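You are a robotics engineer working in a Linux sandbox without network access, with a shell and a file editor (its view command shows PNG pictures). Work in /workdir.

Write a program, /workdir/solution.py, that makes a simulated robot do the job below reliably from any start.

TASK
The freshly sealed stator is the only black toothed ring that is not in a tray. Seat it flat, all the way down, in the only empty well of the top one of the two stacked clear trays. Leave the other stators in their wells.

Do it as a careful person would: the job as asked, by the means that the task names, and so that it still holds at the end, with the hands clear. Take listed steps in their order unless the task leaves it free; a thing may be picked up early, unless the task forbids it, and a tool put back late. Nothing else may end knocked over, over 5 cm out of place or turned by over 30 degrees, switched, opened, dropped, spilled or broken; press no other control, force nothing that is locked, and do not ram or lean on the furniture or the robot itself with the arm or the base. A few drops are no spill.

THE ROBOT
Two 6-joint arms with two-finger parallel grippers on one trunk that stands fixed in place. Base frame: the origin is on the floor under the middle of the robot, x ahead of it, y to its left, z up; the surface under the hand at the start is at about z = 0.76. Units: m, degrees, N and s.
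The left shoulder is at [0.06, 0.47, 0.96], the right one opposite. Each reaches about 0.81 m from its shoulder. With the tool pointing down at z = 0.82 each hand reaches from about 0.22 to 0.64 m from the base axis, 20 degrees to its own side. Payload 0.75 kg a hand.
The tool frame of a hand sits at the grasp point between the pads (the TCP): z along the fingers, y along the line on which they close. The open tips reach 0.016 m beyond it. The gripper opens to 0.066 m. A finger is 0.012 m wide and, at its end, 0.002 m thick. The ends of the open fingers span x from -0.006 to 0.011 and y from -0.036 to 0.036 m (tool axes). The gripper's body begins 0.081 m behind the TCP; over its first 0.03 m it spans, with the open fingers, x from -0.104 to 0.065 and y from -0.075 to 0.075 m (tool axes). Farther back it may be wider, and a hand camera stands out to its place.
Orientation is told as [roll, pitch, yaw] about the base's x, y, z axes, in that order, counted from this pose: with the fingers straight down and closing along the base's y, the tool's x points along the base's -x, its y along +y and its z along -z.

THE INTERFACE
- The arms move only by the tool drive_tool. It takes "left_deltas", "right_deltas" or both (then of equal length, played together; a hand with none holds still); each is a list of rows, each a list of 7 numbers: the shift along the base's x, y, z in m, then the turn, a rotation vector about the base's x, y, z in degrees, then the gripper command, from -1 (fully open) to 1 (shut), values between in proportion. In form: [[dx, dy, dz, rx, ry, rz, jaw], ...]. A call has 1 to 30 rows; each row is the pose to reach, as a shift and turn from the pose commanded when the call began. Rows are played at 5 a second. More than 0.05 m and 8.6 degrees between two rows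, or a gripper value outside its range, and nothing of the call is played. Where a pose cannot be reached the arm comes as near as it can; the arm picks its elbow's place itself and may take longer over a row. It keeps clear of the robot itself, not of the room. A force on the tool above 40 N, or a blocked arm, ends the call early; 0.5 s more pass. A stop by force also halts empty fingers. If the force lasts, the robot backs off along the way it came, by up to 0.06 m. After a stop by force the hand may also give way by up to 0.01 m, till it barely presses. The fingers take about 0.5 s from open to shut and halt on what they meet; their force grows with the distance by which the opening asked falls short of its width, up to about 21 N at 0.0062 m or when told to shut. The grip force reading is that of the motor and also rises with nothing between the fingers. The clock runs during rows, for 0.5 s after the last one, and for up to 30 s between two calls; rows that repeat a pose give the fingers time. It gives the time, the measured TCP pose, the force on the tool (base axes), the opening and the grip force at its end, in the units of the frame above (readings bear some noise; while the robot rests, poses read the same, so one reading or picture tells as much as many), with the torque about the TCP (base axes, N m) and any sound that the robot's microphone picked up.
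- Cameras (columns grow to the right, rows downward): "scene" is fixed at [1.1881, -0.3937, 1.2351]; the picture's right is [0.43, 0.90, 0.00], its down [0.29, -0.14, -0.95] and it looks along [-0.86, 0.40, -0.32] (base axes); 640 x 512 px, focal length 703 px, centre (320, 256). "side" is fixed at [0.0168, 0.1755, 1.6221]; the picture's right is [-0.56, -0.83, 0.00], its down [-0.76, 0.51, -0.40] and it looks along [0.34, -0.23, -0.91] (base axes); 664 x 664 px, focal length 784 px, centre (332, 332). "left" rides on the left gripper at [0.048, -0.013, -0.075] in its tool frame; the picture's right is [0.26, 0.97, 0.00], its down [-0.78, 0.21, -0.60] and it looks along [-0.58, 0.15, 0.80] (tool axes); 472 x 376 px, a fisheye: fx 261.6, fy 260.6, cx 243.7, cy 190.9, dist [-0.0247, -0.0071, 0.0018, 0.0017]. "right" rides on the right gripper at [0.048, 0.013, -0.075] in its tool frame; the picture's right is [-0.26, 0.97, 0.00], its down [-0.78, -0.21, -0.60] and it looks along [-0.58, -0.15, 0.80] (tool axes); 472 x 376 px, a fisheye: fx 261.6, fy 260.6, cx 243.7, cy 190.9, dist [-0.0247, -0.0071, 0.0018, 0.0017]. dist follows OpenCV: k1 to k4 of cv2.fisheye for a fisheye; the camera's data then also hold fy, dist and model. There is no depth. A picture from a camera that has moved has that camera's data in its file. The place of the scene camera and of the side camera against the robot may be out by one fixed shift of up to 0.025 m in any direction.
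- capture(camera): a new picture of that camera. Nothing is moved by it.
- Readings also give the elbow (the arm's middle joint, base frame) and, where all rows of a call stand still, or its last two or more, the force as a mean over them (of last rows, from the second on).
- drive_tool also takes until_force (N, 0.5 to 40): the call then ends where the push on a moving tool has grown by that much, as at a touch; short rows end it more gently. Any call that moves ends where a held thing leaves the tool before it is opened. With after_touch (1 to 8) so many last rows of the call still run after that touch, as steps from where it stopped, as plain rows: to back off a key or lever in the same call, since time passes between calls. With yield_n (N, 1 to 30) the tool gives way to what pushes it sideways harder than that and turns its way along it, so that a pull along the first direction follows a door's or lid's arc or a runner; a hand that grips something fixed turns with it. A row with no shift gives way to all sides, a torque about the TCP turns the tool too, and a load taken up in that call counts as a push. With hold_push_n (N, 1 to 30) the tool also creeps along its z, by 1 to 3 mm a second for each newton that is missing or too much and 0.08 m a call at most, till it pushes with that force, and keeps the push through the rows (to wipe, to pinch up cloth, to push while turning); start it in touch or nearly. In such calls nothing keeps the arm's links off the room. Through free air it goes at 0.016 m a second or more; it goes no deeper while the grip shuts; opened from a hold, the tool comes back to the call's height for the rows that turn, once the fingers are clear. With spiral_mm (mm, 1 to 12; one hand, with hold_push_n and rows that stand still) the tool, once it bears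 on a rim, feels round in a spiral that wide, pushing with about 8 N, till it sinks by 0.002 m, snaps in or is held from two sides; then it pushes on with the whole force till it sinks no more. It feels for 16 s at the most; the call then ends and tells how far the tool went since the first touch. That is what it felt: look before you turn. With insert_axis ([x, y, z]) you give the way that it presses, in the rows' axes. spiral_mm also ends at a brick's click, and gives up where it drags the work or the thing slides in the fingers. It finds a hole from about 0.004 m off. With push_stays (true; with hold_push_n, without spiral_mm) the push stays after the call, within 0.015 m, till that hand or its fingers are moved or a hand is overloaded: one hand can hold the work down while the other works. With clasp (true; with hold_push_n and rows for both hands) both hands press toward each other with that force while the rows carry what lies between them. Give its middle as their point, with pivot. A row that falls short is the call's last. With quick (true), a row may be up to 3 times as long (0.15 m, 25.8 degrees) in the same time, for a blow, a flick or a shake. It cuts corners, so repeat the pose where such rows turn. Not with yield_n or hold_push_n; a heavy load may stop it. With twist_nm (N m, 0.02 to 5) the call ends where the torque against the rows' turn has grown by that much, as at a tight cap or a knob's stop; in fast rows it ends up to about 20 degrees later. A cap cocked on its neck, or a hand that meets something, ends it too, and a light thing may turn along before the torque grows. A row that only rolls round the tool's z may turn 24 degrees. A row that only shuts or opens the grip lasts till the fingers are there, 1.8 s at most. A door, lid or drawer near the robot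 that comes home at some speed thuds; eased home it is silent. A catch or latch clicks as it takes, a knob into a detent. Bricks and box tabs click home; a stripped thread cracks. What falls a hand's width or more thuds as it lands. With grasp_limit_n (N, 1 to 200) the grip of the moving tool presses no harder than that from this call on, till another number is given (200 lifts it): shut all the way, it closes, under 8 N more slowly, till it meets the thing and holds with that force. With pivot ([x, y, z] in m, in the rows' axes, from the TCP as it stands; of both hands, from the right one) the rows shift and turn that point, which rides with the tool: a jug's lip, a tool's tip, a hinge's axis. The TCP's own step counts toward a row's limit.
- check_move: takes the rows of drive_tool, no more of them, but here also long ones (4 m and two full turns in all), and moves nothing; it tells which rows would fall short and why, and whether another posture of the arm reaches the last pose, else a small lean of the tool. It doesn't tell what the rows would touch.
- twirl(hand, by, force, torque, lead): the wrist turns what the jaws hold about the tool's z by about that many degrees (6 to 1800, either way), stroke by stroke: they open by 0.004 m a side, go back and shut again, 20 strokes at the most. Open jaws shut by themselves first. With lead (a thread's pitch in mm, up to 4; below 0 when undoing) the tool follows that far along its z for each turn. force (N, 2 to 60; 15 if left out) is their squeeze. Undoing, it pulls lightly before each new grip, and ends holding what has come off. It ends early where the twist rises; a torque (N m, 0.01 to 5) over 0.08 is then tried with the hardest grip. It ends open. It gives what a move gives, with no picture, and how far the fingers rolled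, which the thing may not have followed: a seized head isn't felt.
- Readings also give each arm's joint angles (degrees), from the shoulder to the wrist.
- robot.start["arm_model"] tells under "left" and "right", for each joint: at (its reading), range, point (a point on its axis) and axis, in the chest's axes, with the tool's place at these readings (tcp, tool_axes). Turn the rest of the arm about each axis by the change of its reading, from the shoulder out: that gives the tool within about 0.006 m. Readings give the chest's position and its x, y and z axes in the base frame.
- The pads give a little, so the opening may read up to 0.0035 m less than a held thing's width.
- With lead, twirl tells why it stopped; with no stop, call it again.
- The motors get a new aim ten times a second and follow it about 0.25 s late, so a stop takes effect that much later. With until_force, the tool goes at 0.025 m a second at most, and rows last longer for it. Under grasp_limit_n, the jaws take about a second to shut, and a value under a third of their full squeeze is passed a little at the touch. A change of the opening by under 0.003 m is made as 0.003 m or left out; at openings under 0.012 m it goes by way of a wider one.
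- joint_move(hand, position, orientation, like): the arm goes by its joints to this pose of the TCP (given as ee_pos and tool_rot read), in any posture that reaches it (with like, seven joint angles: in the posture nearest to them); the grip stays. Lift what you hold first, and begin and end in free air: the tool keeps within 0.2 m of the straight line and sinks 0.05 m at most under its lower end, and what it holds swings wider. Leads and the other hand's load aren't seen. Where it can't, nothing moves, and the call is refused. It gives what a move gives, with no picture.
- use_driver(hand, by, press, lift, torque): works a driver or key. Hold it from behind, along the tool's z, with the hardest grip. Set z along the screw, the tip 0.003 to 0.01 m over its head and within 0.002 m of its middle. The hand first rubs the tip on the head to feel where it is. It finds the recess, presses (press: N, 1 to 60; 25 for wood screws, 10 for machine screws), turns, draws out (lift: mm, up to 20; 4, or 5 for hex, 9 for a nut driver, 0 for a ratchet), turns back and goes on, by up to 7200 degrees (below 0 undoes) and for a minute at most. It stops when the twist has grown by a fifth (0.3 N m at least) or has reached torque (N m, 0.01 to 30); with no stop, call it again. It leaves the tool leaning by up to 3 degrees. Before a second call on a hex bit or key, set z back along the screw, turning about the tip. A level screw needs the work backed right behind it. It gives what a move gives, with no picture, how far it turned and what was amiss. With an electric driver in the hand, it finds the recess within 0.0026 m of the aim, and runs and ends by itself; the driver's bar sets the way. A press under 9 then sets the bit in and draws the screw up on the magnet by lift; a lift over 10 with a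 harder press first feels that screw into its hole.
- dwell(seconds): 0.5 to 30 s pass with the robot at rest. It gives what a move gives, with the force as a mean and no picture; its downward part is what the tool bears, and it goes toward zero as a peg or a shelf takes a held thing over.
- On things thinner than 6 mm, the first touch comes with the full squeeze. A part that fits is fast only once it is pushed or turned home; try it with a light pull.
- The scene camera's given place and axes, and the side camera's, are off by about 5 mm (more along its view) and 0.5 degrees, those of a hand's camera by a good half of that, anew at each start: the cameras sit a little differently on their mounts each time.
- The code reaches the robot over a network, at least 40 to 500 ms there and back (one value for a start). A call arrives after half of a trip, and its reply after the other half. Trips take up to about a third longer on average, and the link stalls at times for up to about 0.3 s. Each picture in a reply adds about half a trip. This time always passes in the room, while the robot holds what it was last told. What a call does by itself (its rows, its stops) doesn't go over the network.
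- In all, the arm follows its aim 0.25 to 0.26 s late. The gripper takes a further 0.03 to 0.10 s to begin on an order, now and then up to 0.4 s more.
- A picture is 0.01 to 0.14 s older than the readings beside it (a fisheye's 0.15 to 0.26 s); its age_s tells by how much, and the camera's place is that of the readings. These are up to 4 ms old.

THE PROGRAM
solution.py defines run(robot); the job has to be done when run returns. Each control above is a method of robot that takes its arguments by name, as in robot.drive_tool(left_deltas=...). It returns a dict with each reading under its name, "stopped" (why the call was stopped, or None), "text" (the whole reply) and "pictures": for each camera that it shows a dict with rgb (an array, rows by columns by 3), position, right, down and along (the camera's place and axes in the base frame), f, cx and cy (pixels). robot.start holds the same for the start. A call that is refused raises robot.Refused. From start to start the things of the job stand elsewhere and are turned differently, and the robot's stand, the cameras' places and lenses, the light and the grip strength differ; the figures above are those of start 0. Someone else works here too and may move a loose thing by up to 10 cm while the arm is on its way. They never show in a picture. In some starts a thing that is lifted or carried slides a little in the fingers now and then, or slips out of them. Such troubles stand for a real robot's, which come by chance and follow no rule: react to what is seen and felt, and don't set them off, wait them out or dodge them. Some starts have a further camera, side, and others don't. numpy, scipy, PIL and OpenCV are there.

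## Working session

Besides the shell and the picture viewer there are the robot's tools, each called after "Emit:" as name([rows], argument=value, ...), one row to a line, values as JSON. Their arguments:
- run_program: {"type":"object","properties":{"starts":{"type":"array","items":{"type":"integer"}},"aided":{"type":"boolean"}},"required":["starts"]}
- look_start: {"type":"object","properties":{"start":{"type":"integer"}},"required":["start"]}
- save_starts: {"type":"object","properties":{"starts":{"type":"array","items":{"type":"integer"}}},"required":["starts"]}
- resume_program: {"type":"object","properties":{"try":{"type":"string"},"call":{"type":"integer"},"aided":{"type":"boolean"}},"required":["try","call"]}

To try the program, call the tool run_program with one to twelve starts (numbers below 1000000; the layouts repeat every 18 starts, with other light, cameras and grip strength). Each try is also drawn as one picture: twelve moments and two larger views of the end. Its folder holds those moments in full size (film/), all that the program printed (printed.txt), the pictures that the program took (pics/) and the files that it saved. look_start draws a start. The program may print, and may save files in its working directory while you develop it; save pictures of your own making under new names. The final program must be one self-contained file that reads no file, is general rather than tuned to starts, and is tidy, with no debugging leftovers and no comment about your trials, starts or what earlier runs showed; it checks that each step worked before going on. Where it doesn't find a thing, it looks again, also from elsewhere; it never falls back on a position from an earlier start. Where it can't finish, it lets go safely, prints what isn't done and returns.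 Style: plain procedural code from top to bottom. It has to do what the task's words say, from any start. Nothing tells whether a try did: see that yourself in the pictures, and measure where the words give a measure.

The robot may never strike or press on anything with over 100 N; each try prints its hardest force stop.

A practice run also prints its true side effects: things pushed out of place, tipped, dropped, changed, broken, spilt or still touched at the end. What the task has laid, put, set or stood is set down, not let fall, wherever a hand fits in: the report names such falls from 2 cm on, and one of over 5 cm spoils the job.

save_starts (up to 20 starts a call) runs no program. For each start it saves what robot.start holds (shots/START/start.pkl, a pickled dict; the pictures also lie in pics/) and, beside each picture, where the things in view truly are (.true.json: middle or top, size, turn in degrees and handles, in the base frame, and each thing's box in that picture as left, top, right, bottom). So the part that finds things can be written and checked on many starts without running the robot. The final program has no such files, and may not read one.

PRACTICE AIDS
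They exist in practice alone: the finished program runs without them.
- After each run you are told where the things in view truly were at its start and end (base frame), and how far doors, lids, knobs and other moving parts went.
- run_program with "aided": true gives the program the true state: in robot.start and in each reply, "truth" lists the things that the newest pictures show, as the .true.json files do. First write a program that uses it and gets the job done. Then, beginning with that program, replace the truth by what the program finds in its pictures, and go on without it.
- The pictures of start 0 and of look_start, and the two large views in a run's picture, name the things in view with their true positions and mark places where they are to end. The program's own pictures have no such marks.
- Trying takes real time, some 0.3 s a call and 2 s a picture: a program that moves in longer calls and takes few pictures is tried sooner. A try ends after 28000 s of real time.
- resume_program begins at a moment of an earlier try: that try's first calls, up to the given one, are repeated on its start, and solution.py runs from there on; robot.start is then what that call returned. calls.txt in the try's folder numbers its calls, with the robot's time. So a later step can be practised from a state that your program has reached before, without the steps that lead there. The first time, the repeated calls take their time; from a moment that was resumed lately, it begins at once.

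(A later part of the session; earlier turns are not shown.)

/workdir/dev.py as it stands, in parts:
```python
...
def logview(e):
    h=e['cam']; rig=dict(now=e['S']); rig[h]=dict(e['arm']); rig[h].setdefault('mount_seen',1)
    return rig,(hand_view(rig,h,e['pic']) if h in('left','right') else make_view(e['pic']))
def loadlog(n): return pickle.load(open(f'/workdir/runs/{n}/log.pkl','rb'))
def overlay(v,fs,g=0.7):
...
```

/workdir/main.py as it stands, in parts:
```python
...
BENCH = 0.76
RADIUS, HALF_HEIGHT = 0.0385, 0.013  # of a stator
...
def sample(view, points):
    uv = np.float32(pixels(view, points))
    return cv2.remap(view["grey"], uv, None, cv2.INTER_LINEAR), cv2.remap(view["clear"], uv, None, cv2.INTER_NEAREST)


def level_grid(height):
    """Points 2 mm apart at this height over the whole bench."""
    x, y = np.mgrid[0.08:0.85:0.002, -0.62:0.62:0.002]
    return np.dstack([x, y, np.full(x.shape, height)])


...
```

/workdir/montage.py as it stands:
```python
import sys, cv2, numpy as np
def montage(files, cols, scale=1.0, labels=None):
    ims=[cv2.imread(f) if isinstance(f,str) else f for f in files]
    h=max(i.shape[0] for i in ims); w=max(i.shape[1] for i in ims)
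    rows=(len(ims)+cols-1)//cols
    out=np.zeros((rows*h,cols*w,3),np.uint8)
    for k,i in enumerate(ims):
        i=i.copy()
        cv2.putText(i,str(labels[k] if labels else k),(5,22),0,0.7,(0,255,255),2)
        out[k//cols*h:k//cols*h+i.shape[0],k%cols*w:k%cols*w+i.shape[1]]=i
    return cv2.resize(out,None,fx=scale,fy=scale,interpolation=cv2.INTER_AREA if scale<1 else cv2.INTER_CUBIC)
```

```bash
cd /workdir && cat a23.py && cat dev.py && cat exp5.py && cat trace.py && ls runs | tail -30
```

```text
from dev import *
import glob,sys,re
def tray_of(e):
    w=[t for t in e['truth'] if 'well' in t['name']]
    return w and dict(well=np.r_[w[0]['centre'][:2] if 'centre' in w[0] else w[0]['top'][:2],0.802],steps=np.array([[0.11,0,0],[0,0.12,0]]),cells=np.array(list(product(range(-1,3),range(-2,1)))))
for n in sys.argv[1:]:
    L=loadlog(n); tray=next(t for t in map(tray_of,L) if t)
    for i,e in enumerate(L):
        if e['tag'] not in('overlook','find_sealed','find_tray','hover'): continue
        rig,v=logview(e); r=standing_in(v,tray); t=[(t['centre'],t['tilt']) for t in e['truth'] if 'sealed' in t['name']]
        if r or (t and 45<t[0][1]<135): print(n,i,e['cam'],e['tag'],r and (r[0].round(3),r[1].round(2)),t)
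import pickle, time
exec(open('/workdir/main.py').read())
from montage import montage
import lib
np.set_printoptions(linewidth=200, suppress=True, precision=4)
def thing(T, n): return [t for t in T if n in t['name']][0]
def logview(e):
    h=e['cam']; rig=dict(now=e['S']); rig[h]=dict(e['arm']); rig[h].setdefault('mount_seen',1)
    return rig,(hand_view(rig,h,e['pic']) if h in('left','right') else make_view(e['pic']))
def loadlog(n): return pickle.load(open(f'/workdir/runs/{n}/log.pkl','rb'))
def overlay(v,fs,g=0.7):
    im=np.ascontiguousarray(lib.gam(v['rgb'][:,:,::-1],g)); a=np.linspace(0,6.283,40)
    for f in fs:
        if not f: continue
        for r,z in ((0.0385,0.013),(0.0135,0.0085)):
            P=f['place']+np.c_[r*np.cos(a),r*np.sin(a),0*a+z]@f['axes'].T
            cv2.polylines(im,[np.int32(pixels(v,P)*16)],True,(0,255,0),1,cv2.LINE_AA,4)
        u=pixels(v,f['place']+f['axes']@[0.033,0,0.013]); cv2.circle(im,tuple(u.astype(int).clip(-999,999)),2,(0,0,255),-1)
        u=pixels(v,f['place']); cv2.putText(im,'%d/%d'%(f.get('score',0)*100,f['place'][2]*1000),tuple((u+[-25,5]).astype(int).clip(-999,999)),0,0.4,(0,255,255))
    return im
class Fake:
    def __init__(s,i): s.start=pickle.load(open(f'/workdir/shots/{i}/start.pkl','rb'))
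    def capture(s,camera): return s.start

_put = put_in_well
_LEFT = [0]
def put_in_well(rig, hand, tray, held):
    if not _LEFT[0]: return _put(rig, hand, tray, held)
    _, _, axes = min(headings(rig, hand, held, tray["well"]), key=lambda pose: pose[0] - neighbours_in_view(tray, held, pose[1] + UP * 0.05, pose[2]))
    if not lift(rig, hand, held, tray["well"][2] + 0.06): return True
    a = held_place(rig, hand, held); b = tray["well"] + UP * 0.06
    dy = _RNG.uniform(0.055, 0.105); k = (a[1] - b[1] - dy) / (a[1] - b[1])
    if k < 0: return _put(rig, hand, tray, held)
    present = tool_pose(rig, hand)[1]
    mid = turn(Rotation.from_matrix(axes @ present.T).as_rotvec() * k) @ present
    if not carry(rig, hand, held, a + (b - a) * k, mid, 0.008): return True
    _LEFT[0] -= 1
    way = (b - a) / norm(b - a) * 0.004
    rig["now"].update(rig["robot"].drive_tool(**{hand + "_deltas": [[*(way * (i + 1)), 0, 0, 0, 1] for i in range(6)]}, grasp_limit_n=1))
    g = finger_gap(rig, hand)
    if g > 0.018: set_gap(rig, hand, 0.034)
    rig["now"].update(rig["robot"].drive_tool(**{hand + "_deltas": [[0, 0, 0, 0, 0, 0, 1 - 2 * rig[hand]["gap"] / OPEN]] * 12}, grasp_limit_n=200))
    T = sum((rig["robot"].capture(camera=c)["truth"] for c in rig["robot"].start["pictures"]), [])
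    print("DROP %.3f gap %.3f" % (dy, g), [(t["centre"], t["tilt"]) for t in T if "sealed" in t["name"]][:1], [(t["centre"], t["yaw"]) for t in T if "tube" in t["name"]][:1])
    return True
_run0 = run
def run(robot):
    global _RNG
    _RNG = np.random.default_rng(int(robot.start["pictures"]["left"]["rgb"].sum()) % 100000)
    _LEFT[0] = 4
    _run0(robot)


# ======== development trace ========
import pickle as _pk, time as _time, traceback as _tb
np.set_printoptions(linewidth=200, suppress=True, precision=4)
_LOG = []
_G = {}
def _f(x):
    if isinstance(x, dict) and 'score' in x:
        a = x['axes']; return 'fit(%s n%s yaw %.0f s%.2f c%.2f)' % (np.round(x['place'], 4), np.round(np.degrees(np.arcsin(a[:2, 2])), 1), np.degrees(np.arctan2(a[1, 0], a[0, 0])), x['score'], x['cover'])
    if isinstance(x, dict) and 'well' in x: return 'tray(%s steps %s cells %d n%s)' % (x['well'], np.round(x['steps'][:, :2], 4).tolist(), len(x['cells']), np.round(np.degrees(x['normal'][:2]), 1))
    if isinstance(x, dict) and 'grey' in x: return 'view'
    if isinstance(x, dict) and 'place' in x: return 'held(%s n%s)' % (np.round(x['place'] * 1000, 1), np.round(np.degrees(np.arcsin(x['axes'][:2, 2])), 1))
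    if isinstance(x, dict) and 'position' in x: return 'grip(%s lean %.0f)' % (np.round(x['position'] * 1000, 1), np.degrees(np.arccos(-x['axes'][2, 2])))
    if isinstance(x, (tuple, list)): return '[%s]' % ', '.join(_f(y) for y in x) if len(x) < 4 else '%d items' % len(x)
    return str(x)
def _wrap(name, extra=None):
    fn = globals()[name]
    def w(*a, **k):
        r = fn(*a, **k); print('  %s -> %s %s' % (name, _f(r), extra(*a) if extra else '')); return r
    globals()[name] = w
for _n in ('find_tray', 'find_sealed', 'overlook', 'choose_hand', 'pick_up', 'put_in_well', 'lower', 'hover', 'plan_grip', 'read_tray', 'pinch', 'turn_over', 'glint', 'sealed_in', 'take_over'): _wrap(_n)
_wrap('follow_tray', lambda v, t: _f(t))
_wrap('held_stator', lambda r, h, held: _f(held) + ' at %s gap %s' % (held_place(r, h, held), finger_gap(r, h)))
_wrap('is_seated', lambda t, s: 'off %s' % np.round((s['place'] - t['well']) * 1000, 1))
_track = track_stator
def track_stator(view, place, axes, tilt=True, least=MATCH):
    import sys
    r = _track(view, place, axes, tilt, least)
    if tilt and _LOG and sys._getframe(2).f_code.co_name != 'sealed_in': _LOG[-1]['fits'].append(r); print('     track', _f(r))
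    return r
_play = play_rows
def play_rows(rig, hand, rows):
    r = _play(rig, hand, rows); S = rig['now']
    if 'out of reach' in S['text']: print('STOP-SHORT t%.0f' % S['time'], [l for l in S['text'].splitlines() if 'out of reach' in l][0][:200])
    if S['stopped']:
        import sys
        print('STOP t%.0f in %s/%s at %s F %s: %s' % (S['time'], sys._getframe(1).f_code.co_name, sys._getframe(3).f_code.co_name, S[hand + '_ee_pos'], S[hand + '_force'], S['stopped'][:75]))
    return r
_drive = drive
def drive(rig, hand, position, axes, *a, **k):
    r = _drive(rig, hand, position, axes, *a, **k); S = rig['now']; e = pose_error(rig, hand, position, axes)
    print('      t%.0f %s to %s rot %s err %s %s F %s reach %.3f %s' % (S['time'], hand, position, S[hand + '_tool_rot'], np.round(e[:3] * 1000, 1), np.round(np.degrees(e[3:]), 1), S[hand + '_force'], stretch(rig, hand, position, axes), 'stop' if S['stopped'] else ''))
    return r
def look(rig, camera):
    reply = rig['robot'].capture(camera=camera); picture = reply['pictures'][camera]
    view = hand_view(rig, camera, picture) if camera in SIDE else make_view(picture)
    import sys
    tag = sys._getframe(1).f_code.co_name
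    _LOG.append(dict(tag=tag, cam=camera, pic=picture, truth=reply.get('truth'), fits=[], arm={k: v for k, v in rig.get(camera, {}).items() if k != 'model'},
                     S={k: v for k, v in rig['now'].items() if k not in ('truth', 'arm_model', 'pictures')}))
    t = [t for t in reply.get('truth') or [] if 'sealed' in t['name']]
    print('    #%d look %s %s %s' % (len(_LOG) - 1, camera, tag, 'TRUTH %s yaw %s tilt %s' % (t[0]['centre'], t[0]['yaw'], t[0]['tilt']) if t else ''))
    return view
_run = run
def run(robot):
    import io, contextlib
    _LOG.clear(); buf = io.StringIO(); t0 = _time.process_time()
    try:
        with contextlib.redirect_stdout(buf): _run(robot)
    except Exception:
        buf.write(_tb.format_exc()); raise
    finally:
        _pk.dump(_LOG, open('log.pkl', 'wb')); open('trace.txt', 'w').write(buf.getvalue())
        for line in buf.getvalue().splitlines():
            if not line.startswith(' ') or 'STOP' in line or any(k in line for k in ('is_seated -> True', 'turn_over ->',)): print(line[:150]) if 'no hold' not in line else None
        print('cpu %.0f s' % (_time.process_time() - t0))
020_start112
020_start113
020_start114
020_start115
020_start116
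020_start117
020_start118
020_start119
020_start120
020_start121
020_start122
020_start123
021_start118
021_start123
021_start124
021_start125
021_start126
021_start127
021_start128
021_start129
021_start130
021_start131
021_start132
021_start133
022_start134
022_start135
022_start136
022_start137
022_start138
022_start139
```

```bash
cd /workdir && sed -n 300,645p main.py
```

```text
        weights = np.float32(kernel * window / window.sum())
        return cv2.filter2D(np.float32(image * clear), -1, weights, borderType=cv2.BORDER_CONSTANT)

    share = np.maximum(total(1, 1), 1e-3)
    mean_grey, mean_shape = total(grey, 1) / share, total(1, shape) / share
    spread = (total(grey ** 2, 1) / share - mean_grey ** 2 + 0.15) * (total(1, shape ** 2) / share - mean_shape ** 2)
    match = (total(grey, shape) / share - mean_grey * mean_shape) / np.sqrt(np.maximum(spread, 1e-6)) * (share > 0.45)
    ring, around = (r > 20) & (r < 35), r > 41
    dark = total(grey, ring) * total(1, around) < DARK * total(grey, around) * total(1, ring)
    peaks = (match == maximum_filter(match, 25)) & (match > 0.28) & dark
    return grid[peaks][np.argsort(-match[peaks])[:40]] - UP * HUB_TOP


def find_stators(view):
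    """Places of the stators that lie flat at about the trays' height."""
    found = []
    for place in ring_spots(view, BENCH + 0.035):
        fit = fit_stator(view, place)
        if fit and all(norm(fit["place"] - known) > 0.02 for known in found):
            found.append(fit["place"])
    return np.array(found)


# ---------------------------------------------------------------- arms

def tool_pose(rig, hand):
    """The TCP and the tool's axes, freed of the lean that the readings don't show."""
    axes = Rotation.from_euler("xyz", rig["now"][hand + "_tool_rot"], degrees=True).as_matrix() @ DOWNWARD
    return np.array(rig["now"][hand + "_ee_pos"], float), rig[hand]["lean"] @ axes


def pose_error(rig, hand, position, axes):
    here, present = tool_pose(rig, hand)
    return np.r_[position - here, Rotation.from_matrix(axes @ present.T).as_rotvec()]


def finger_gap(rig, hand):
    return rig["now"][hand + "_finger_gap"]


def stretch(rig, hand, position, axes):
    """How far the wrist is from the shoulder with the tool in this pose."""
    model = rig[hand]["model"]
    shoulder = np.add(rig["now"]["chest position"], model["point"][1])
    return norm(position - axes[:, 2] * norm(np.subtract(model["tcp"], model["point"][5])) - shoulder)


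def wrist_allows(hand, axes):
    """Keeps the tool within a half turn that the wrist can always cross."""
    return angle_between(axes, turn(-UP * SIDE[hand] * np.radians(40)) @ DOWNWARD) < 88


def jacobian(model, joints):
    spin, offset, lines = np.eye(3), np.zeros(3), []
    for index, angle in zip((0, 1, 3, 4, 5, 6), joints):
        axis, point = np.array(model["axis"][index]), np.array(model["point"][index])
        lines.append((spin @ axis, spin @ point + offset))
        local = turn(axis * (angle - np.radians(model["at"][index])))
        spin, offset = spin @ local, offset + spin @ (point - local @ point)
    tcp = spin @ model["tcp"] + offset
    return np.array([np.r_[np.cross(axis, tcp - point), axis] for axis, point in lines]).T


def play_rows(rig, hand, rows):
    """Plays shifts and turns (radians) of the commanded pose. Tells whether they ran to their end."""
    deltas = [[*row[:3], *np.degrees(row[3:]), 1 - 2 * rig[hand]["gap"] / OPEN] for row in rows]
    rig["now"].update(rig["robot"].drive_tool(**{hand + "_deltas": deltas}))
    if rig["now"]["stopped"]:
        rig[hand]["lead"] = 0 * PLAY
    return not rig["now"]["stopped"]


def drive(rig, hand, position, axes, pace=0.025):
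    """One straight move, each joint's command led by its play. Tells whether it ran to its end."""
    arm = rig[hand]
    way = pose_error(rig, hand, position, axes)
    count = int(np.ceil(max(norm(way[:3]) / pace, norm(way[3:]) / 0.1, 1)))
    joints = np.radians(np.delete(rig["now"][hand + "_joint angles"], 2))
    lead, rows = arm["lead"], []
    for number in range(1, min(count, 28) + 2):
        rates = jacobian(arm["model"], joints)
        step = np.linalg.pinv(rates, rcond=0.01) @ way / count
        joints = joints + step * (number <= count)
        lead = np.clip(lead + np.clip(10 * step, -PLAY, PLAY), -PLAY, PLAY)
        rows.append(way * min(number / count, 1) + rates @ (lead - arm["lead"]))
    arm["lead"] = lead
    return play_rows(rig, hand, rows)


def move(rig, hand, position, axes, within=0.004, pace=0.025):
    """Drives until the readings are this near the pose. Gives up if a move is stopped or far short."""
    for _ in range(3):
        if not drive(rig, hand, position, axes, pace):
            return False
        error = pose_error(rig, hand, position, axes)
        if norm(error[:3]) < within and norm(error[3:]) < 0.02 + 4 * within:
            break
    return norm(error[:3]) < within + 0.005


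def travel(rig, hand, position, axes=DOWNWARD, within=0.015):
    """Takes the empty hand through free air, straight up first if it is low."""
    here, present = tool_pose(rig, hand)
    if here[2] < BENCH + 0.11:
        move(rig, hand, np.r_[here[:2], BENCH + 0.125], present, 0.012, 0.015)
    if norm(pose_error(rig, hand, position, axes) * [1, 1, 1, 0.2, 0.2, 0.2]) < within:
        return True
    return move(rig, hand, position, axes, within) or move(rig, hand, position, axes, within)


def own_side(hand, place):
    return np.multiply(place, [1, SIDE[hand], 1])


def set_gap(rig, hand, gap):
    if gap != rig[hand]["gap"]:
        rig[hand]["gap"] = gap
        play_rows(rig, hand, np.zeros((4, 6)))


def hand_view(rig, hand, picture):
    """A hand camera's view from where the camera truly sits, with the fingers masked out."""
    arm, gap = rig[hand], finger_gap(rig, hand)
    view = dict(make_view(picture), position=arm["given_eye"], axes=arm["sight"])
    if gap > OPEN - 0.001 and arm["mount_seen"] < 0.9:
        shift, seen = fit_mount(view, gap)
        if seen > arm["mount_seen"]:
            arm.update(eye=arm["given_eye"] + shift, mount_seen=seen)
    view["position"] = arm["eye"]
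    for side, part in product((-1, 1), (FINGER, KNUCKLE)):
        hide(view, (part + [0, gap / 2, 0]) * [1, side, 1])
    axes = np.array([picture["right"], picture["down"], picture["along"]]).T @ arm["sight"].T
    position = picture["position"] - axes @ arm["given_eye"]
    axes = arm["lean"] @ axes
    return dict(view, position=position + axes @ arm["eye"], axes=axes @ arm["sight"], tcp=position)


def look(rig, camera):
    picture = rig["robot"].capture(camera=camera)["pictures"][camera]
    return hand_view(rig, camera, picture) if camera in SIDE else make_view(picture)


def make_rig(robot):
    """The newest readings, and what is known of each arm and its camera."""
    rig = dict(robot=robot, now=dict(robot.start), failed_at=[])
    for hand in SIDE:
        rig[hand] = dict(model=robot.start["arm_model"][hand], lead=0 * PLAY, gap=OPEN, lean=np.eye(3), mount_seen=0.3)
        picture = robot.start["pictures"][hand]
        position, axes = tool_pose(rig, hand)
        view = make_view(picture)
        eye = (view["position"] - position) @ axes
        rig[hand].update(given_eye=eye, eye=eye, sight=axes.T @ view["axes"])
        hand_view(rig, hand, picture)
    return rig


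# ---------------------------------------------------------------- the tray

def fit_grid(places):
    """The level, square-cornered grid on which most of the places lie: origin, steps and taken cells."""
    best = None
    for origin, first, second in permutations(places, 3):
        steps = np.array([first - origin, second - origin])
        sizes = norm(steps, axis=1)
        if sizes.min() < 0.085 or sizes.max() > 0.14 or np.cross(*steps)[2] < 0.985 * sizes.prod():
            continue
        for _ in range(2):
            cells = np.round((places - origin) @ np.linalg.pinv(steps))
            misses = norm(origin + cells @ steps - places, axis=1)
            near = misses < 0.013
            grid = np.linalg.lstsq(np.c_[np.ones(near.sum()), cells[near]], places[near], rcond=None)[0]
            origin, steps = grid[0], grid[1:]
        merit = near.sum() - 50 * misses[near].mean()
        if near.sum() >= 5 and (best is None or merit > best[0]):
            best = (merit, origin, steps, cells[near])
    return best and best[1:]


def looks_empty(view, place, dark):
    """Whether the well at this place is in view and much brighter than a stator."""
    grey, clear = sample(view, ring_of(place))
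    return clear.mean() > 0.7 and np.percentile(grey[clear > 0], 20) > 1.25 * dark


def ring_of(place):
    """Points on the dark top of a stator that lies flat at this place."""
    r, angle = np.meshgrid(np.linspace(0.022, 0.034, 4), np.radians(np.arange(0, 360, 5)))
    return place + np.dstack([r * np.cos(angle), r * np.sin(angle), np.full(r.shape, HUB_TOP)])


def read_tray(view):
    """The tray from the stators in a view, if their grid has just one empty cell; else None."""
    grid = fit_grid(find_stators(view))
    if grid is None:
        return None
    origin, steps, taken = grid
    dark = np.median([np.median(sample(view, ring_of(origin + cell @ steps))[0]) for cell in taken])
    cells = np.array(list(product(*(np.arange(low, high + 1) for low, high in zip(taken.min(0), taken.max(0))))))
    empty = [cell for cell in cells
             if norm(taken - cell, axis=1).min() > 0 and looks_empty(view, origin + cell @ steps, dark)]
    if len(empty) != 1:
        return None
    normal = np.cross(*steps) / norm(np.cross(*steps))
    return dict(well=origin + empty[0] @ steps, steps=steps, normal=normal, cells=cells - empty[0])


def level(rig, hand, view, tray):
    """Turns the hand's frame about its TCP so that the tray is level, and the view with it."""
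    fix = alignment(tray["normal"], UP)
    rig[hand]["lean"] = fix @ rig[hand]["lean"]
    tray.update(well=view["tcp"] + fix @ (tray["well"] - view["tcp"]), steps=tray["steps"] @ fix.T, normal=UP)
    view.update(position=view["tcp"] + fix @ (view["position"] - view["tcp"]), axes=fix @ view["axes"])


def beyond_wells(tray, points):
    """How far the points lie outside the rectangle of the wells' middles."""
    index = (points - tray["well"])[..., :2] @ np.linalg.inv(tray["steps"][:, :2])
    over = np.maximum(tray["cells"].min(0) - index, index - tray["cells"].max(0))
    return (over * norm(tray["steps"], axis=1)).max(-1)


def neighbours(tray):
    """Places of the other stators in the tray, the nearest to the well first."""
    offsets = tray["cells"] @ tray["steps"]
    return tray["well"] + offsets[np.argsort(norm(offsets, axis=1))[1:]]


def sweep(rig, hands):
    """Takes the hands to one lookout after another and yields each time a hand stands at one."""
    for place, hand in product(LOOKOUTS, hands):
        travel(rig, OTHER[hand], own_side(OTHER[hand], REST))
        travel(rig, hand, own_side(hand, place))
        yield hand


def find_tray(rig):
    """The tray and the hand that is to serve it, or None."""
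    for hand in chain(["right"], sweep(rig, ("right", "left"))):
        view = look(rig, hand)
        tray = read_tray(view)
        if tray:
            level(rig, hand, view, tray)
            return dict(tray, hand="left" if tray["well"][1] > 0 else "right")
    return None


def follow_tray(view, tray):
    """Corrects the tray's pose by the well's neighbours in a close view. Tells how many were seen."""
    rows, misses = [np.diag([1 / 0.01] * 3 + [1 / 0.025] * 3)], [np.zeros(6)]
    for place in neighbours(tray)[:7]:
        fit = fit_stator(view, place, tray["normal"])
        if fit and norm(fit["place"] - place) < 0.03:
            patch = cut_patch(view, place)
            doubt = np.array([[0.002], [0.002], [0.02 * patch["distance"]]]) / fit["cover"] ** 2
            rows.append(patch["frame"] / doubt @ np.c_[np.eye(3), np.cross(np.eye(3), place - view["tcp"]).T])
            misses.append(patch["frame"] / doubt @ (fit["place"] - place))
    change = np.linalg.lstsq(np.vstack(rows), np.concatenate(misses), rcond=None)[0]
    spin = turn(change[3:])
    tray.update(well=view["tcp"] + spin @ (tray["well"] - view["tcp"]) + change[:3],
                steps=tray["steps"] @ spin.T, normal=spin @ tray["normal"])
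    return len(rows) - 1


# ---------------------------------------------------------------- the sealed stator

def is_sealed(rig, view, tray, stator):
    """Whether a fit is surely a stator, and none of those that the trays hold."""
    if stator is None or stator["score"] < 0.9 - 0.4 * stator["cover"]:
        return False
    place, margin = stator["place"], 0.02 if "tcp" in view else 0.04
    if beyond_wells(tray, place) > margin + 0.04:
        near = min(stretch(rig, hand, place, DOWNWARD) for hand in SIDE) < 0.75
        return near and abs(place[2] - BENCH - 0.03) < margin + 0.04
    sight = (place - view["position"]) / norm(place - view["position"])
    in_line = norm(np.cross(neighbours(tray) - place, sight), axis=1).min() < margin + 0.02
    height = place[2] - tray["well"][2]
    return stator["cover"] > 0.65 and (margin if in_line else -0.015) < height < 0.07


def is_seated(tray, stator):
    offset = stator["place"] - tray["well"]
    flat = stator["axes"][:, 2] @ tray["normal"] > np.cos(np.radians(7))
    return flat and norm(offset[:2]) < 0.013 and -0.01 < offset @ tray["normal"] < 0.004


def sealed_in(rig, view, tray):
    """The sealed stator as this view shows it, on the bench or anywhere on the tray; or None."""
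    beside = [spot for spot in ring_spots(view, BENCH + HALF_HEIGHT) if beyond_wells(tray, spot) > 0.04]
    above = [spot for spot in ring_spots(view, tray["well"][2] + TRAY_TOP) if beyond_wells(tray, spot) < 0.12]
    fits = [fit_stator(view, spot, tilt=True) for spot in beside + above]
    return best_of(fit for fit in fits if is_sealed(rig, view, tray, fit))


def overlook(rig, tray):
    """Looks down on the well and reads the tray anew. Gives the view."""
    hand = tray["hand"]
    travel(rig, OTHER[hand], own_side(OTHER[hand], REST))
    travel(rig, hand, tray["well"] + own_side(hand, (-0.07, 0.02, 0.22)))
    view = look(rig, hand)
    anew = read_tray(view)
    if anew and len(anew["cells"]) >= len(tray["cells"]):
        tray.update(anew)
    else:
        follow_tray(view, tray)
    level(rig, hand, view, tray)
    return view


def find_sealed(rig, tray):
    """The sealed stator from over the tray, else from any camera, else from the lookouts; or None."""
    stator = sealed_in(rig, overlook(rig, tray), tray)
    cameras = [camera for camera in rig["robot"].start["pictures"] if camera != tray["hand"]]
    cameras.sort(key=lambda camera: camera not in SIDE)
    for camera in [] if stator else chain(cameras, sweep(rig, (OTHER[tray["hand"]], tray["hand"]))):
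        stator = sealed_in(rig, look(rig, camera), tray)
        if stator:
            break
    return stator


# ---------------------------------------------------------------- picking up

def grip_pose(stator, grip, height=0.0):
    """The tool's pose for a grip that is given in the stator's axes, this far above it."""
    return stator["place"] + stator["axes"] @ (grip["position"] + UP * height), stator["axes"] @ grip["axes"]


def tray_clearance(tray, position, axes):
    """How far the ready fingers and the gripper's body stay from the tray, beside it or above it."""
    share = np.linspace(0, 1, 8)[:, None, None]
    finger = (FINGER[1] * (1 - share) + FINGER[3:] * share).reshape(-1, 3) + [0, READY / 2, 0]
    points = position + np.vstack([finger, finger * [1, -1, 1], BODY]) @ axes.T
    return np.maximum(beyond_wells(tray, points) - TRAY_RIM, points[:, 2] - tray["well"][2] - TRAY_TOP).min()


def pinches(leans):
    """The grips on the bare poles in the stator's axes, leaning about the pads by these degrees."""
    for pole, finger, lean in product(range(1, 8), (-1, 1), leans):
        out = turn(UP * pole * np.pi / 4)[:, 0]
        axes = turn(out * np.radians(lean)) @ np.column_stack([np.cross(UP, out * finger), out * finger, -UP])
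        yield dict(position=out * WALL + UP * 0.002 - axes @ [0.003, 0, 0.0095], axes=axes, finger=finger, lean=lean)


def plan_grip(rig, hand, tray, stator, reach):
    """The easiest pinch within this reach, away from those that have just failed, or None. A lean gains reach."""
    on_tray = beyond_wells(tray, stator["place"]) < TRAY_RIM
```

```bash
cd /workdir && python a23.py 022_start136 2>&1 | tail -60; cat runs/022_start136/calls.txt | tail -60
```

```text
DBG [0.357 0.052 0.798] 1242 [17.5 18.7]
DBG [0.347 0.059 0.798] 1219 [17.5 18.5]
DBG [0.357 0.056 0.798] 1028 [13.1 17.3]
022_start136 2 right hover (array([0.357, 0.056, 0.798]), array([-0.8, -0.6,  0. ])) [([0.374, 0.058, 0.773], 0)]
DBG [0.361 0.051 0.798] 1191 [17.1 18.5]
DBG [0.369 0.053 0.798] 1023 [13.4 17.3]
022_start136 10 right hover (array([0.369, 0.053, 0.798]), array([-0.79, -0.62,  0.  ])) [([0.386, 0.053, 0.773], 180)]
DBG [0.629 0.436 0.798] 632 [-27.4  23. ]
DBG [0.315 0.05  0.798] 1169 [17.5 18.4]
DBG [0.325 0.055 0.798] 946 [13.3 17.5]
022_start136 36 right hover (array([0.325, 0.055, 0.798]), array([-0.61, -0.79,  0.  ])) [([0.336, 0.058, 0.773], 180)]
DBG [0.629 0.435 0.798] 655 [-28.3  22.9]
022_start136 61 right overlook None [([0.315, -0.012, 0.799], 90)]
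DBG [0.628 0.436 0.798] 663 [-28.2  23.2]
022_start136 62 left find_sealed None [([0.315, -0.012, 0.799], 90)]
022_start136 63 scene find_sealed None [([0.315, -0.012, 0.799], 90)]
DBG [ 0.312 -0.016  0.798] 516 [ 9.7 21.5]
022_start136 64 side find_sealed (array([ 0.312, -0.016,  0.798]), array([-0.01, -1.  ,  0.  ])) [([0.315, -0.012, 0.799], 90)]
022_start136 65 left find_sealed None [([0.315, -0.012, 0.799], 90)]
022_start136 66 right find_sealed None [([0.315, -0.012, 0.799], 90)]
DBG [0.317 0.007 0.798] 457 [ 9.4 21.7]
022_start136 67 left find_sealed (array([0.317, 0.007, 0.798]), array([ 0.02, -1.  ,  0.  ])) [([0.315, -0.012, 0.799], 90)]
022_start136 68 right find_sealed None [([0.315, -0.012, 0.799], 90)]
022_start136 69 left find_sealed None [([0.315, -0.012, 0.799], 90)]
022_start136 70 right find_sealed None [([0.315, -0.012, 0.799], 90)]
DBG [0.643 0.431 0.798] 478 [-18.6  23.6]
DBG [0.676 0.465 0.798] 362 [-20.   23.6]
022_start136 71 left find_sealed None [([0.315, -0.012, 0.799], 90)]
022_start136 72 right find_sealed None [([0.315, -0.012, 0.799], 90)]
DBG [0.641 0.444 0.798] 672 [-27.7  23.9]
022_start136 73 left find_sealed None [([0.315, -0.012, 0.799], 90)]
022_start136 74 right find_sealed None [([0.315, -0.012, 0.799], 90)]
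185 313.5 s drive_tool
186 313.9 s capture
187 315.4 s drive_tool
188 315.7 s capture
189 317.6 s drive_tool
190 317.8 s capture
191 319.7 s drive_tool
192 320.0 s capture
193 322.3 s drive_tool
194 323.5 s drive_tool
195 323.7 s capture
196 326.4 s drive_tool
197 326.7 s capture
198 328.8 s drive_tool
199 330.6 s drive_tool
200 333.7 s drive_tool
201 333.9 s capture
202 334.2 s capture
203 334.6 s capture
204 334.9 s capture
205 336.8 s drive_tool
206 338.7 s drive_tool
207 341.5 s drive_tool
208 343.4 s drive_tool
209 344.7 s drive_tool
210 345.1 s capture
211 350.9 s capture
212 351.8 s capture
213 353.5 s capture
214 358.0 s drive_tool
215 360.4 s drive_tool
216 360.6 s capture
217 363.9 s drive_tool
218 366.2 s drive_tool
219 366.5 s capture
220 372.1 s drive_tool
221 375.2 s drive_tool
222 375.4 s capture
223 380.2 s drive_tool
224 383.4 s drive_tool
225 383.6 s capture
226 390.1 s drive_tool
227 392.9 s drive_tool
228 393.1 s capture
229 396.7 s drive_tool
230 399.5 s drive_tool
231 400.6 s drive_tool
232 400.8 s capture
233 406.7 s drive_tool
234 408.9 s drive_tool
235 409.1 s capture
236 411.9 s drive_tool
237 413.8 s drive_tool
238 414.1 s capture
239 418.8 s drive_tool
240 420.5 s drive_tool
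241 420.8 s capture
242 423.2 s drive_tool
243 424.9 s drive_tool
244 425.1 s capture
```

```bash
cd /workdir && cp tmp/main_v5.py solution.py && grep -n "DBG\|truth" solution.py; wc -l solution.py; awk 'length>120' solution.py
```

```text
915 solution.py
```

Emit:
run_program(starts=[1000,1001,1002,1003,1004,1005])

```text
start 1000: the program ran to its end; ended at 148 s after 96 calls; force stops 0; side effects: none; picture: runs/023_start1000/film.png
truly, at the start (base frame, m): sealed stator middle [0.374, 0.058, 0.773], turned -111.0 degrees; upper tray empty well top [0.4, -0.104, 0.789], turned -90.0 degrees; bare stator middle [0.29, -0.104, 0.802], turned -90.0 degrees; bare stator middle [0.29, -0.225, 0.802], turned -90.0 degrees; bare stator middle [0.4, -0.223, 0.802], turned -90.0 degrees; bare stator middle [0.288, -0.106, 0.774], turned -109.0 degrees; upper stator tray middle [0.455, -0.224, 0.805], turned -90.0 degrees; lower stator tray middle [0.454, -0.226, 0.778], turned -90.0 degrees; bare stator middle [0.51, -0.105, 0.802], turned 160.0 degrees; bare stator middle [0.29, -0.343, 0.802], turned -90.0 degrees; bare stator middle [0.508, -0.225, 0.802], turned -165.0 degrees; bare stator middle [0.4, -0.343, 0.802], turned -90.0 degrees; bare stator middle [0.508, -0.105, 0.774], turned -7.0 degrees; bare stator middle [0.289, -0.346, 0.774], turned 165.0 degrees; bare stator middle [0.509, -0.225, 0.774], turned 130.0 degrees; bare stator middle [0.399, -0.346, 0.774], turned -144.0 degrees
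truly, at the end (base frame, m): sealed stator middle [0.403, -0.103, 0.802], turned 142.0 degrees; upper tray empty well top [0.4, -0.104, 0.789], turned -90.0 degrees; bare stator middle [0.29, -0.104, 0.802], turned -90.0 degrees; bare stator middle [0.29, -0.225, 0.802], turned -90.0 degrees; bare stator middle [0.288, -0.106, 0.774], turned -109.0 degrees; bare stator middle [0.4, -0.223, 0.802], turned -90.0 degrees; grooved block middle [0.27, 0.3, 0.765], turned -90.0 degrees; upper stator tray middle [0.454, -0.225, 0.805], turned -90.0 degrees; bare stator middle [0.51, -0.105, 0.802], turned 160.0 degrees; lower stator tray middle [0.454, -0.225, 0.778], turned -90.0 degrees; bare stator middle [0.508, -0.225, 0.802], turned -165.0 degrees; bare stator middle [0.508, -0.105, 0.774], turned -7.0 degrees; bare stator middle [0.29, -0.343, 0.802], turned -90.0 degrees; bare stator middle [0.4, -0.343, 0.802], turned -90.0 degrees; bare stator middle [0.509, -0.225, 0.774], turned 130.0 degrees; nozzle cap middle [0.47, 0.2, 0.784], turned -90.0 degrees
The right hand has no hold on the stator.
Done: the sealed stator lies flat in the well, level with its neighbours.

start 1001: the program ran to its end; ended at 141 s after 77 calls; force stops 0; side effects: none; picture: runs/023_start1001/film.png
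truly, at the start (base frame, m): sealed stator middle [0.274, 0.115, 0.773], turned 146.0 degrees; upper tray empty well top [0.4, -0.104, 0.789], turned -90.0 degrees; bare stator middle [0.29, -0.104, 0.802], turned -90.0 degrees; bare stator middle [0.288, -0.106, 0.774], turned -109.0 degrees; bare stator middle [0.29, -0.225, 0.802], turned -90.0 degrees; bare stator middle [0.4, -0.223, 0.802], turned -90.0 degrees; upper stator tray middle [0.454, -0.225, 0.805], turned -90.0 degrees; bare stator middle [0.51, -0.105, 0.802], turned 160.0 degrees; nozzle cap middle [0.47, 0.2, 0.784], turned -90.0 degrees; lower stator tray middle [0.453, -0.226, 0.778], turned -90.0 degrees; bare stator middle [0.508, -0.105, 0.774], turned -7.0 degrees; bare stator middle [0.508, -0.226, 0.802], turned -165.0 degrees; grooved block middle [0.27, 0.3, 0.765], turned -90.0 degrees; drip pan middle [0.478, 0.26, 0.768], turned -89.0 degrees; bare stator middle [0.509, -0.225, 0.774], turned 130.0 degrees; bare stator middle [0.29, -0.343, 0.802], turned -90.0 degrees
truly, at the end (base frame, m): sealed stator middle [0.399, -0.104, 0.802], turned 59.0 degrees; upper tray empty well top [0.397, -0.107, 0.789], turned -90.0 degrees; bare stator middle [0.288, -0.106, 0.802], turned -89.0 degrees; bare stator middle [0.289, -0.227, 0.802], turned -89.0 degrees; bare stator middle [0.399, -0.225, 0.802], turned -89.0 degrees; bare stator middle [0.288, -0.106, 0.774], turned -109.0 degrees; grooved block middle [0.27, 0.3, 0.765], turned -90.0 degrees; upper stator tray middle [0.453, -0.226, 0.805], turned -90.0 degrees; bare stator middle [0.508, -0.106, 0.802], turned 160.0 degrees; lower stator tray middle [0.453, -0.226, 0.778], turned -90.0 degrees; bare stator middle [0.507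, -0.226, 0.802], turned -164.0 degrees; bare stator middle [0.508, -0.105, 0.774], turned -7.0 degrees; bare stator middle [0.29, -0.345, 0.802], turned -90.0 degrees; rag middle [0.311, 0.499, 0.769], its own corners [[0.231, 0.51, 0.761], [0.24, 0.42, 0.767], [0.399, 0.51, 0.766], [0.377, 0.562, 0.76]], 59% lying open; bare stator middle [0.4, -0.345, 0.802], turned -89.0 degrees; bare stator middle [0.509, -0.225, 0.774], turned 130.0 degrees
Done: the sealed stator lies flat in the well, level with its neighbours.

start 1002: the program ran to its end; ended at 99 s after 66 calls; force stops 0; side effects: none; picture: runs/023_start1002/film.png
truly, at the start (base frame, m): sealed stator middle [0.305, 0.155, 0.773], turned -166.0 degrees; upper tray empty well top [0.45, -0.104, 0.789], turned -90.0 degrees; bare stator middle [0.34, -0.104, 0.802], turned -90.0 degrees; bare stator middle [0.338, -0.106, 0.774], turned -109.0 degrees; bare stator middle [0.34, -0.225, 0.802], turned -90.0 degrees; bare stator middle [0.45, -0.223, 0.802], turned -90.0 degrees; grooved block middle [0.32, 0.3, 0.765], turned -90.0 degrees; bare stator middle [0.34, -0.343, 0.802], turned -90.0 degrees; upper stator tray middle [0.504, -0.225, 0.805], turned -90.0 degrees; bare stator middle [0.56, -0.105, 0.802], turned 160.0 degrees; lower stator tray middle [0.503, -0.226, 0.778], turned -90.0 degrees; bare stator middle [0.339, -0.346, 0.774], turned 165.0 degrees; nozzle cap middle [0.52, 0.2, 0.784], turned -90.0 degrees; bare stator middle [0.558, -0.105, 0.774], turned -7.0 degrees; bare stator middle [0.45, -0.343, 0.802], turned -90.0 degrees; bare stator middle [0.558, -0.226, 0.802], turned -165.0 degrees
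truly, at the end (base frame, m): sealed stator middle [0.454, -0.104, 0.802], turned -130.0 degrees; upper tray empty well top [0.449, -0.105, 0.789], turned -90.0 degrees; bare stator middle [0.339, -0.104, 0.802], turned -90.0 degrees; bare stator middle [0.34, -0.226, 0.802], turned -90.0 degrees; bare stator middle [0.338, -0.106, 0.774], turned -109.0 degrees; bare stator middle [0.45, -0.223, 0.802], turned -90.0 degrees; grooved block middle [0.32, 0.3, 0.765], turned -90.0 degrees; upper stator tray middle [0.504, -0.225, 0.805], turned -90.0 degrees; bare stator middle [0.559, -0.105, 0.802], turned 160.0 degrees; lower stator tray middle [0.503, -0.226, 0.778], turned -90.0 degrees; bare stator middle [0.558, -0.225, 0.802], turned -165.0 degrees; bare stator middle [0.558, -0.105, 0.774], turned -7.0 degrees; bare stator middle [0.34, -0.344, 0.802], turned -90.0 degrees; bare stator middle [0.45, -0.343, 0.802], turned -90.0 degrees; bare stator middle [0.559, -0.225, 0.774], turned 130.0 degrees; rag middle [0.361, 0.499, 0.769], its own corners [[0.281, 0.51, 0.761], [0.29, 0.42, 0.767], [0.449, 0.51, 0.766], [0.427, 0.562, 0.76]], 59% lying open
Done: the sealed stator lies flat in the well, level with its neighbours.

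start 1003: the program ran to its end; ended at 55 s after 33 calls; force stops 0; side effects: none; picture: runs/023_start1003/film.png
truly, at the start (base frame, m): sealed stator middle [0.268, -0.002, 0.773], turned 123.0 degrees; upper tray empty well top [0.4, -0.154, 0.789], turned -90.0 degrees; bare stator middle [0.29, -0.275, 0.802], turned -90.0 degrees; bare stator middle [0.4, -0.273, 0.802], turned -90.0 degrees; bare stator middle [0.29, -0.154, 0.802], turned -90.0 degrees; upper stator tray middle [0.454, -0.275, 0.805], turned -90.0 degrees; nozzle cap middle [0.47, 0.15, 0.784], turned -90.0 degrees; bare stator middle [0.29, -0.393, 0.802], turned -90.0 degrees; bare stator middle [0.4, -0.393, 0.802], turned -90.0 degrees; bare stator middle [0.288, -0.156, 0.774], turned -109.0 degrees; lower stator tray middle [0.453, -0.276, 0.778], turned -90.0 degrees; bare stator middle [0.508, -0.276, 0.802], turned -165.0 degrees; bare stator middle [0.51, -0.155, 0.802], turned 160.0 degrees; sealant tube middle [0.562, 0.01, 0.77], turned 0.0 degrees; bare stator middle [0.289, -0.396, 0.774], turned 165.0 degrees; bare stator middle [0.399, -0.396, 0.774], turned -144.0 degrees
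truly, at the end (base frame, m): sealed stator middle [0.403, -0.153, 0.802], turned 7.0 degrees; upper tray empty well top [0.4, -0.154, 0.789], turned -90.0 degrees; bare stator middle [0.29, -0.154, 0.802], turned -90.0 degrees; bare stator middle [0.29, -0.275, 0.802], turned -90.0 degrees; bare stator middle [0.4, -0.273, 0.802], turned -90.0 degrees; bare stator middle [0.288, -0.156, 0.774], turned -109.0 degrees; grooved block middle [0.27, 0.25, 0.765], turned -90.0 degrees; upper stator tray middle [0.455, -0.275, 0.805], turned -90.0 degrees; bare stator middle [0.51, -0.155, 0.802], turned 160.0 degrees; lower stator tray middle [0.453, -0.276, 0.778], turned -90.0 degrees; rag middle [0.311, 0.449, 0.769], its own corners [[0.231, 0.46, 0.761], [0.24, 0.37, 0.767], [0.399, 0.46, 0.766], [0.377, 0.512, 0.76]], 59% lying open; bare stator middle [0.508, -0.276, 0.802], turned -165.0 degrees; bare stator middle [0.508, -0.155, 0.774], turned -7.0 degrees; bare stator middle [0.29, -0.393, 0.802], turned -90.0 degrees; bare stator middle [0.4, -0.393, 0.802], turned -90.0 degrees; bare stator middle [0.509, -0.275, 0.774], turned 130.0 degrees
truly, parts that move: test button slides from 0 (shut) to 4 (open) mm: -0 at the start, -0 to -0 on the way, -0 at the end
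Done: the sealed stator lies flat in the well, level with its neighbours.

start 1004: the program ran to its end; ended at 151 s after 78 calls; force stops 0; side effects: none; picture: runs/023_start1004/film.png
truly, at the start (base frame, m): sealed stator middle [0.271, 0.056, 0.773], turned 83.0 degrees; upper tray empty well top [0.4, -0.154, 0.789], turned -90.0 degrees; nozzle cap middle [0.47, 0.15, 0.784], turned -90.0 degrees; bare stator middle [0.29, -0.154, 0.802], turned -90.0 degrees; grooved block middle [0.27, 0.25, 0.765], turned -90.0 degrees; drip pan middle [0.478, 0.21, 0.768], turned -89.0 degrees; bare stator middle [0.29, -0.275, 0.802], turned -90.0 degrees; sealant tube middle [0.562, 0.01, 0.77], turned 0.0 degrees; bare stator middle [0.288, -0.156, 0.774], turned -109.0 degrees; bare stator middle [0.4, -0.273, 0.802], turned -90.0 degrees; upper stator tray middle [0.454, -0.275, 0.805], turned -90.0 degrees; bare stator middle [0.51, -0.155, 0.802], turned 160.0 degrees; bare stator middle [0.508, -0.155, 0.774], turned -7.0 degrees; lower stator tray middle [0.453, -0.276, 0.778], turned -90.0 degrees; bare stator middle [0.29, -0.393, 0.802], turned -90.0 degrees; bare stator middle [0.508, -0.276, 0.802], turned -165.0 degrees
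truly, at the end (base frame, m): sealed stator middle [0.397, -0.155, 0.802], turned -36.0 degrees; upper tray empty well top [0.398, -0.156, 0.789], turned -90.0 degrees; bare stator middle [0.289, -0.156, 0.802], turned -89.0 degrees; bare stator middle [0.289, -0.277, 0.802], turned -90.0 degrees; bare stator middle [0.288, -0.156, 0.774], turned -109.0 degrees; bare stator middle [0.399, -0.274, 0.802], turned -90.0 degrees; grooved block middle [0.27, 0.25, 0.765], turned -90.0 degrees; upper stator tray middle [0.454, -0.276, 0.805], turned -90.0 degrees; bare stator middle [0.509, -0.156, 0.802], turned 160.0 degrees; rag middle [0.311, 0.449, 0.769], its own corners [[0.231, 0.46, 0.761], [0.24, 0.37, 0.767], [0.399, 0.46, 0.766], [0.377, 0.512, 0.76]], 59% lying open; lower stator tray middle [0.453, -0.276, 0.778], turned -90.0 degrees; bare stator middle [0.507, -0.276, 0.802], turned -165.0 degrees; bare stator middle [0.508, -0.155, 0.774], turned -7.0 degrees; bare stator middle [0.29, -0.395, 0.802], turned -90.0 degrees; bare stator middle [0.4, -0.394, 0.802], turned -90.0 degrees; bare stator middle [0.509, -0.275, 0.774], turned 130.0 degrees
truly, parts that move: test button slides from 0 (shut) to 4 (open) mm: -0 at the start, -0 to -0 on the way, -0 at the end
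Done: the sealed stator lies flat in the well, level with its neighbours.

start 1005: the program ran to its end; ended at 195 s after 112 calls; force stops 0; side effects: none; picture: runs/023_start1005/film.png
truly, at the start (base frame, m): sealed stator middle [0.251, 0.13, 0.773], turned 118.0 degrees; upper tray empty well top [0.4, -0.054, 0.789], turned -90.0 degrees; bare stator middle [0.29, -0.054, 0.802], turned -90.0 degrees; bare stator middle [0.29, -0.175, 0.802], turned -90.0 degrees; bare stator middle [0.4, -0.173, 0.802], turned -90.0 degrees; bare stator middle [0.288, -0.056, 0.774], turned -109.0 degrees; upper stator tray middle [0.455, -0.174, 0.805], turned -90.0 degrees; lower stator tray middle [0.454, -0.176, 0.778], turned -90.0 degrees; bare stator middle [0.51, -0.055, 0.802], turned 160.0 degrees; bare stator middle [0.508, -0.175, 0.802], turned -165.0 degrees; bare stator middle [0.29, -0.293, 0.802], turned -90.0 degrees; bare stator middle [0.4, -0.293, 0.802], turned -90.0 degrees; bare stator middle [0.508, -0.055, 0.774], turned -7.0 degrees; bare stator middle [0.509, -0.175, 0.774], turned 130.0 degrees; bare stator middle [0.289, -0.296, 0.774], turned 165.0 degrees; bare stator middle [0.399, -0.296, 0.774], turned -144.0 degrees
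truly, at the end (base frame, m): sealed stator middle [0.402, -0.053, 0.802], turned 138.0 degrees; upper tray empty well top [0.402, -0.053, 0.789], turned -91.0 degrees; bare stator middle [0.291, -0.053, 0.802], turned -90.0 degrees; bare stator middle [0.291, -0.174, 0.802], turned -90.0 degrees; grooved block middle [0.27, 0.35, 0.765], turned -90.0 degrees; bare stator middle [0.288, -0.056, 0.774], turned -109.0 degrees; bare stator middle [0.401, -0.172, 0.802], turned -90.0 degrees; upper stator tray middle [0.456, -0.174, 0.805], turned -91.0 degrees; bare stator middle [0.512, -0.055, 0.802], turned 160.0 degrees; lower stator tray middle [0.454, -0.175, 0.778], turned -90.0 degrees; bare stator middle [0.509, -0.175, 0.802], turned -165.0 degrees; bare stator middle [0.508, -0.055, 0.774], turned -7.0 degrees; nozzle cap middle [0.47, 0.25, 0.784], turned -90.0 degrees; bare stator middle [0.29, -0.292, 0.802], turned -90.0 degrees; bare stator middle [0.4, -0.292, 0.802], turned -90.0 degrees; bare stator middle [0.509, -0.175, 0.774], turned 130.0 degrees
Done: the sealed stator lies flat in the well, level with its neighbours.
```

```bash
cd /workdir && cat > a24.py <<'E'
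from dev import *
L=loadlog('022_start136')
ims=[];g=[]
for i in (61,62,65,66,67,68):
    e=L[i]; rig,v=logview(e)
    ims.append(cv2.resize(overlay(v,[]),(472,376)))
    grid=level_grid(BENCH+RADIUS); grey,clear=sample(v,grid)
    im=np.uint8(np.clip(grey*16,0,255)*np.where(clear>0,1,0.3))[40:200,230:390][::-1,::-1]
    g.append(cv2.cvtColor(cv2.resize(im,(472,376)),cv2.COLOR_GRAY2BGR))
cv2.imwrite('tmp/e1.png',np.vstack([np.hstack(ims[:3]),np.hstack(ims[3:])]))
cv2.imwrite('tmp/e2.png',np.vstack([np.hstack(g[:3]),np.hstack(g[3:])]))
E
python a24.py
```

```text
(no output)
```

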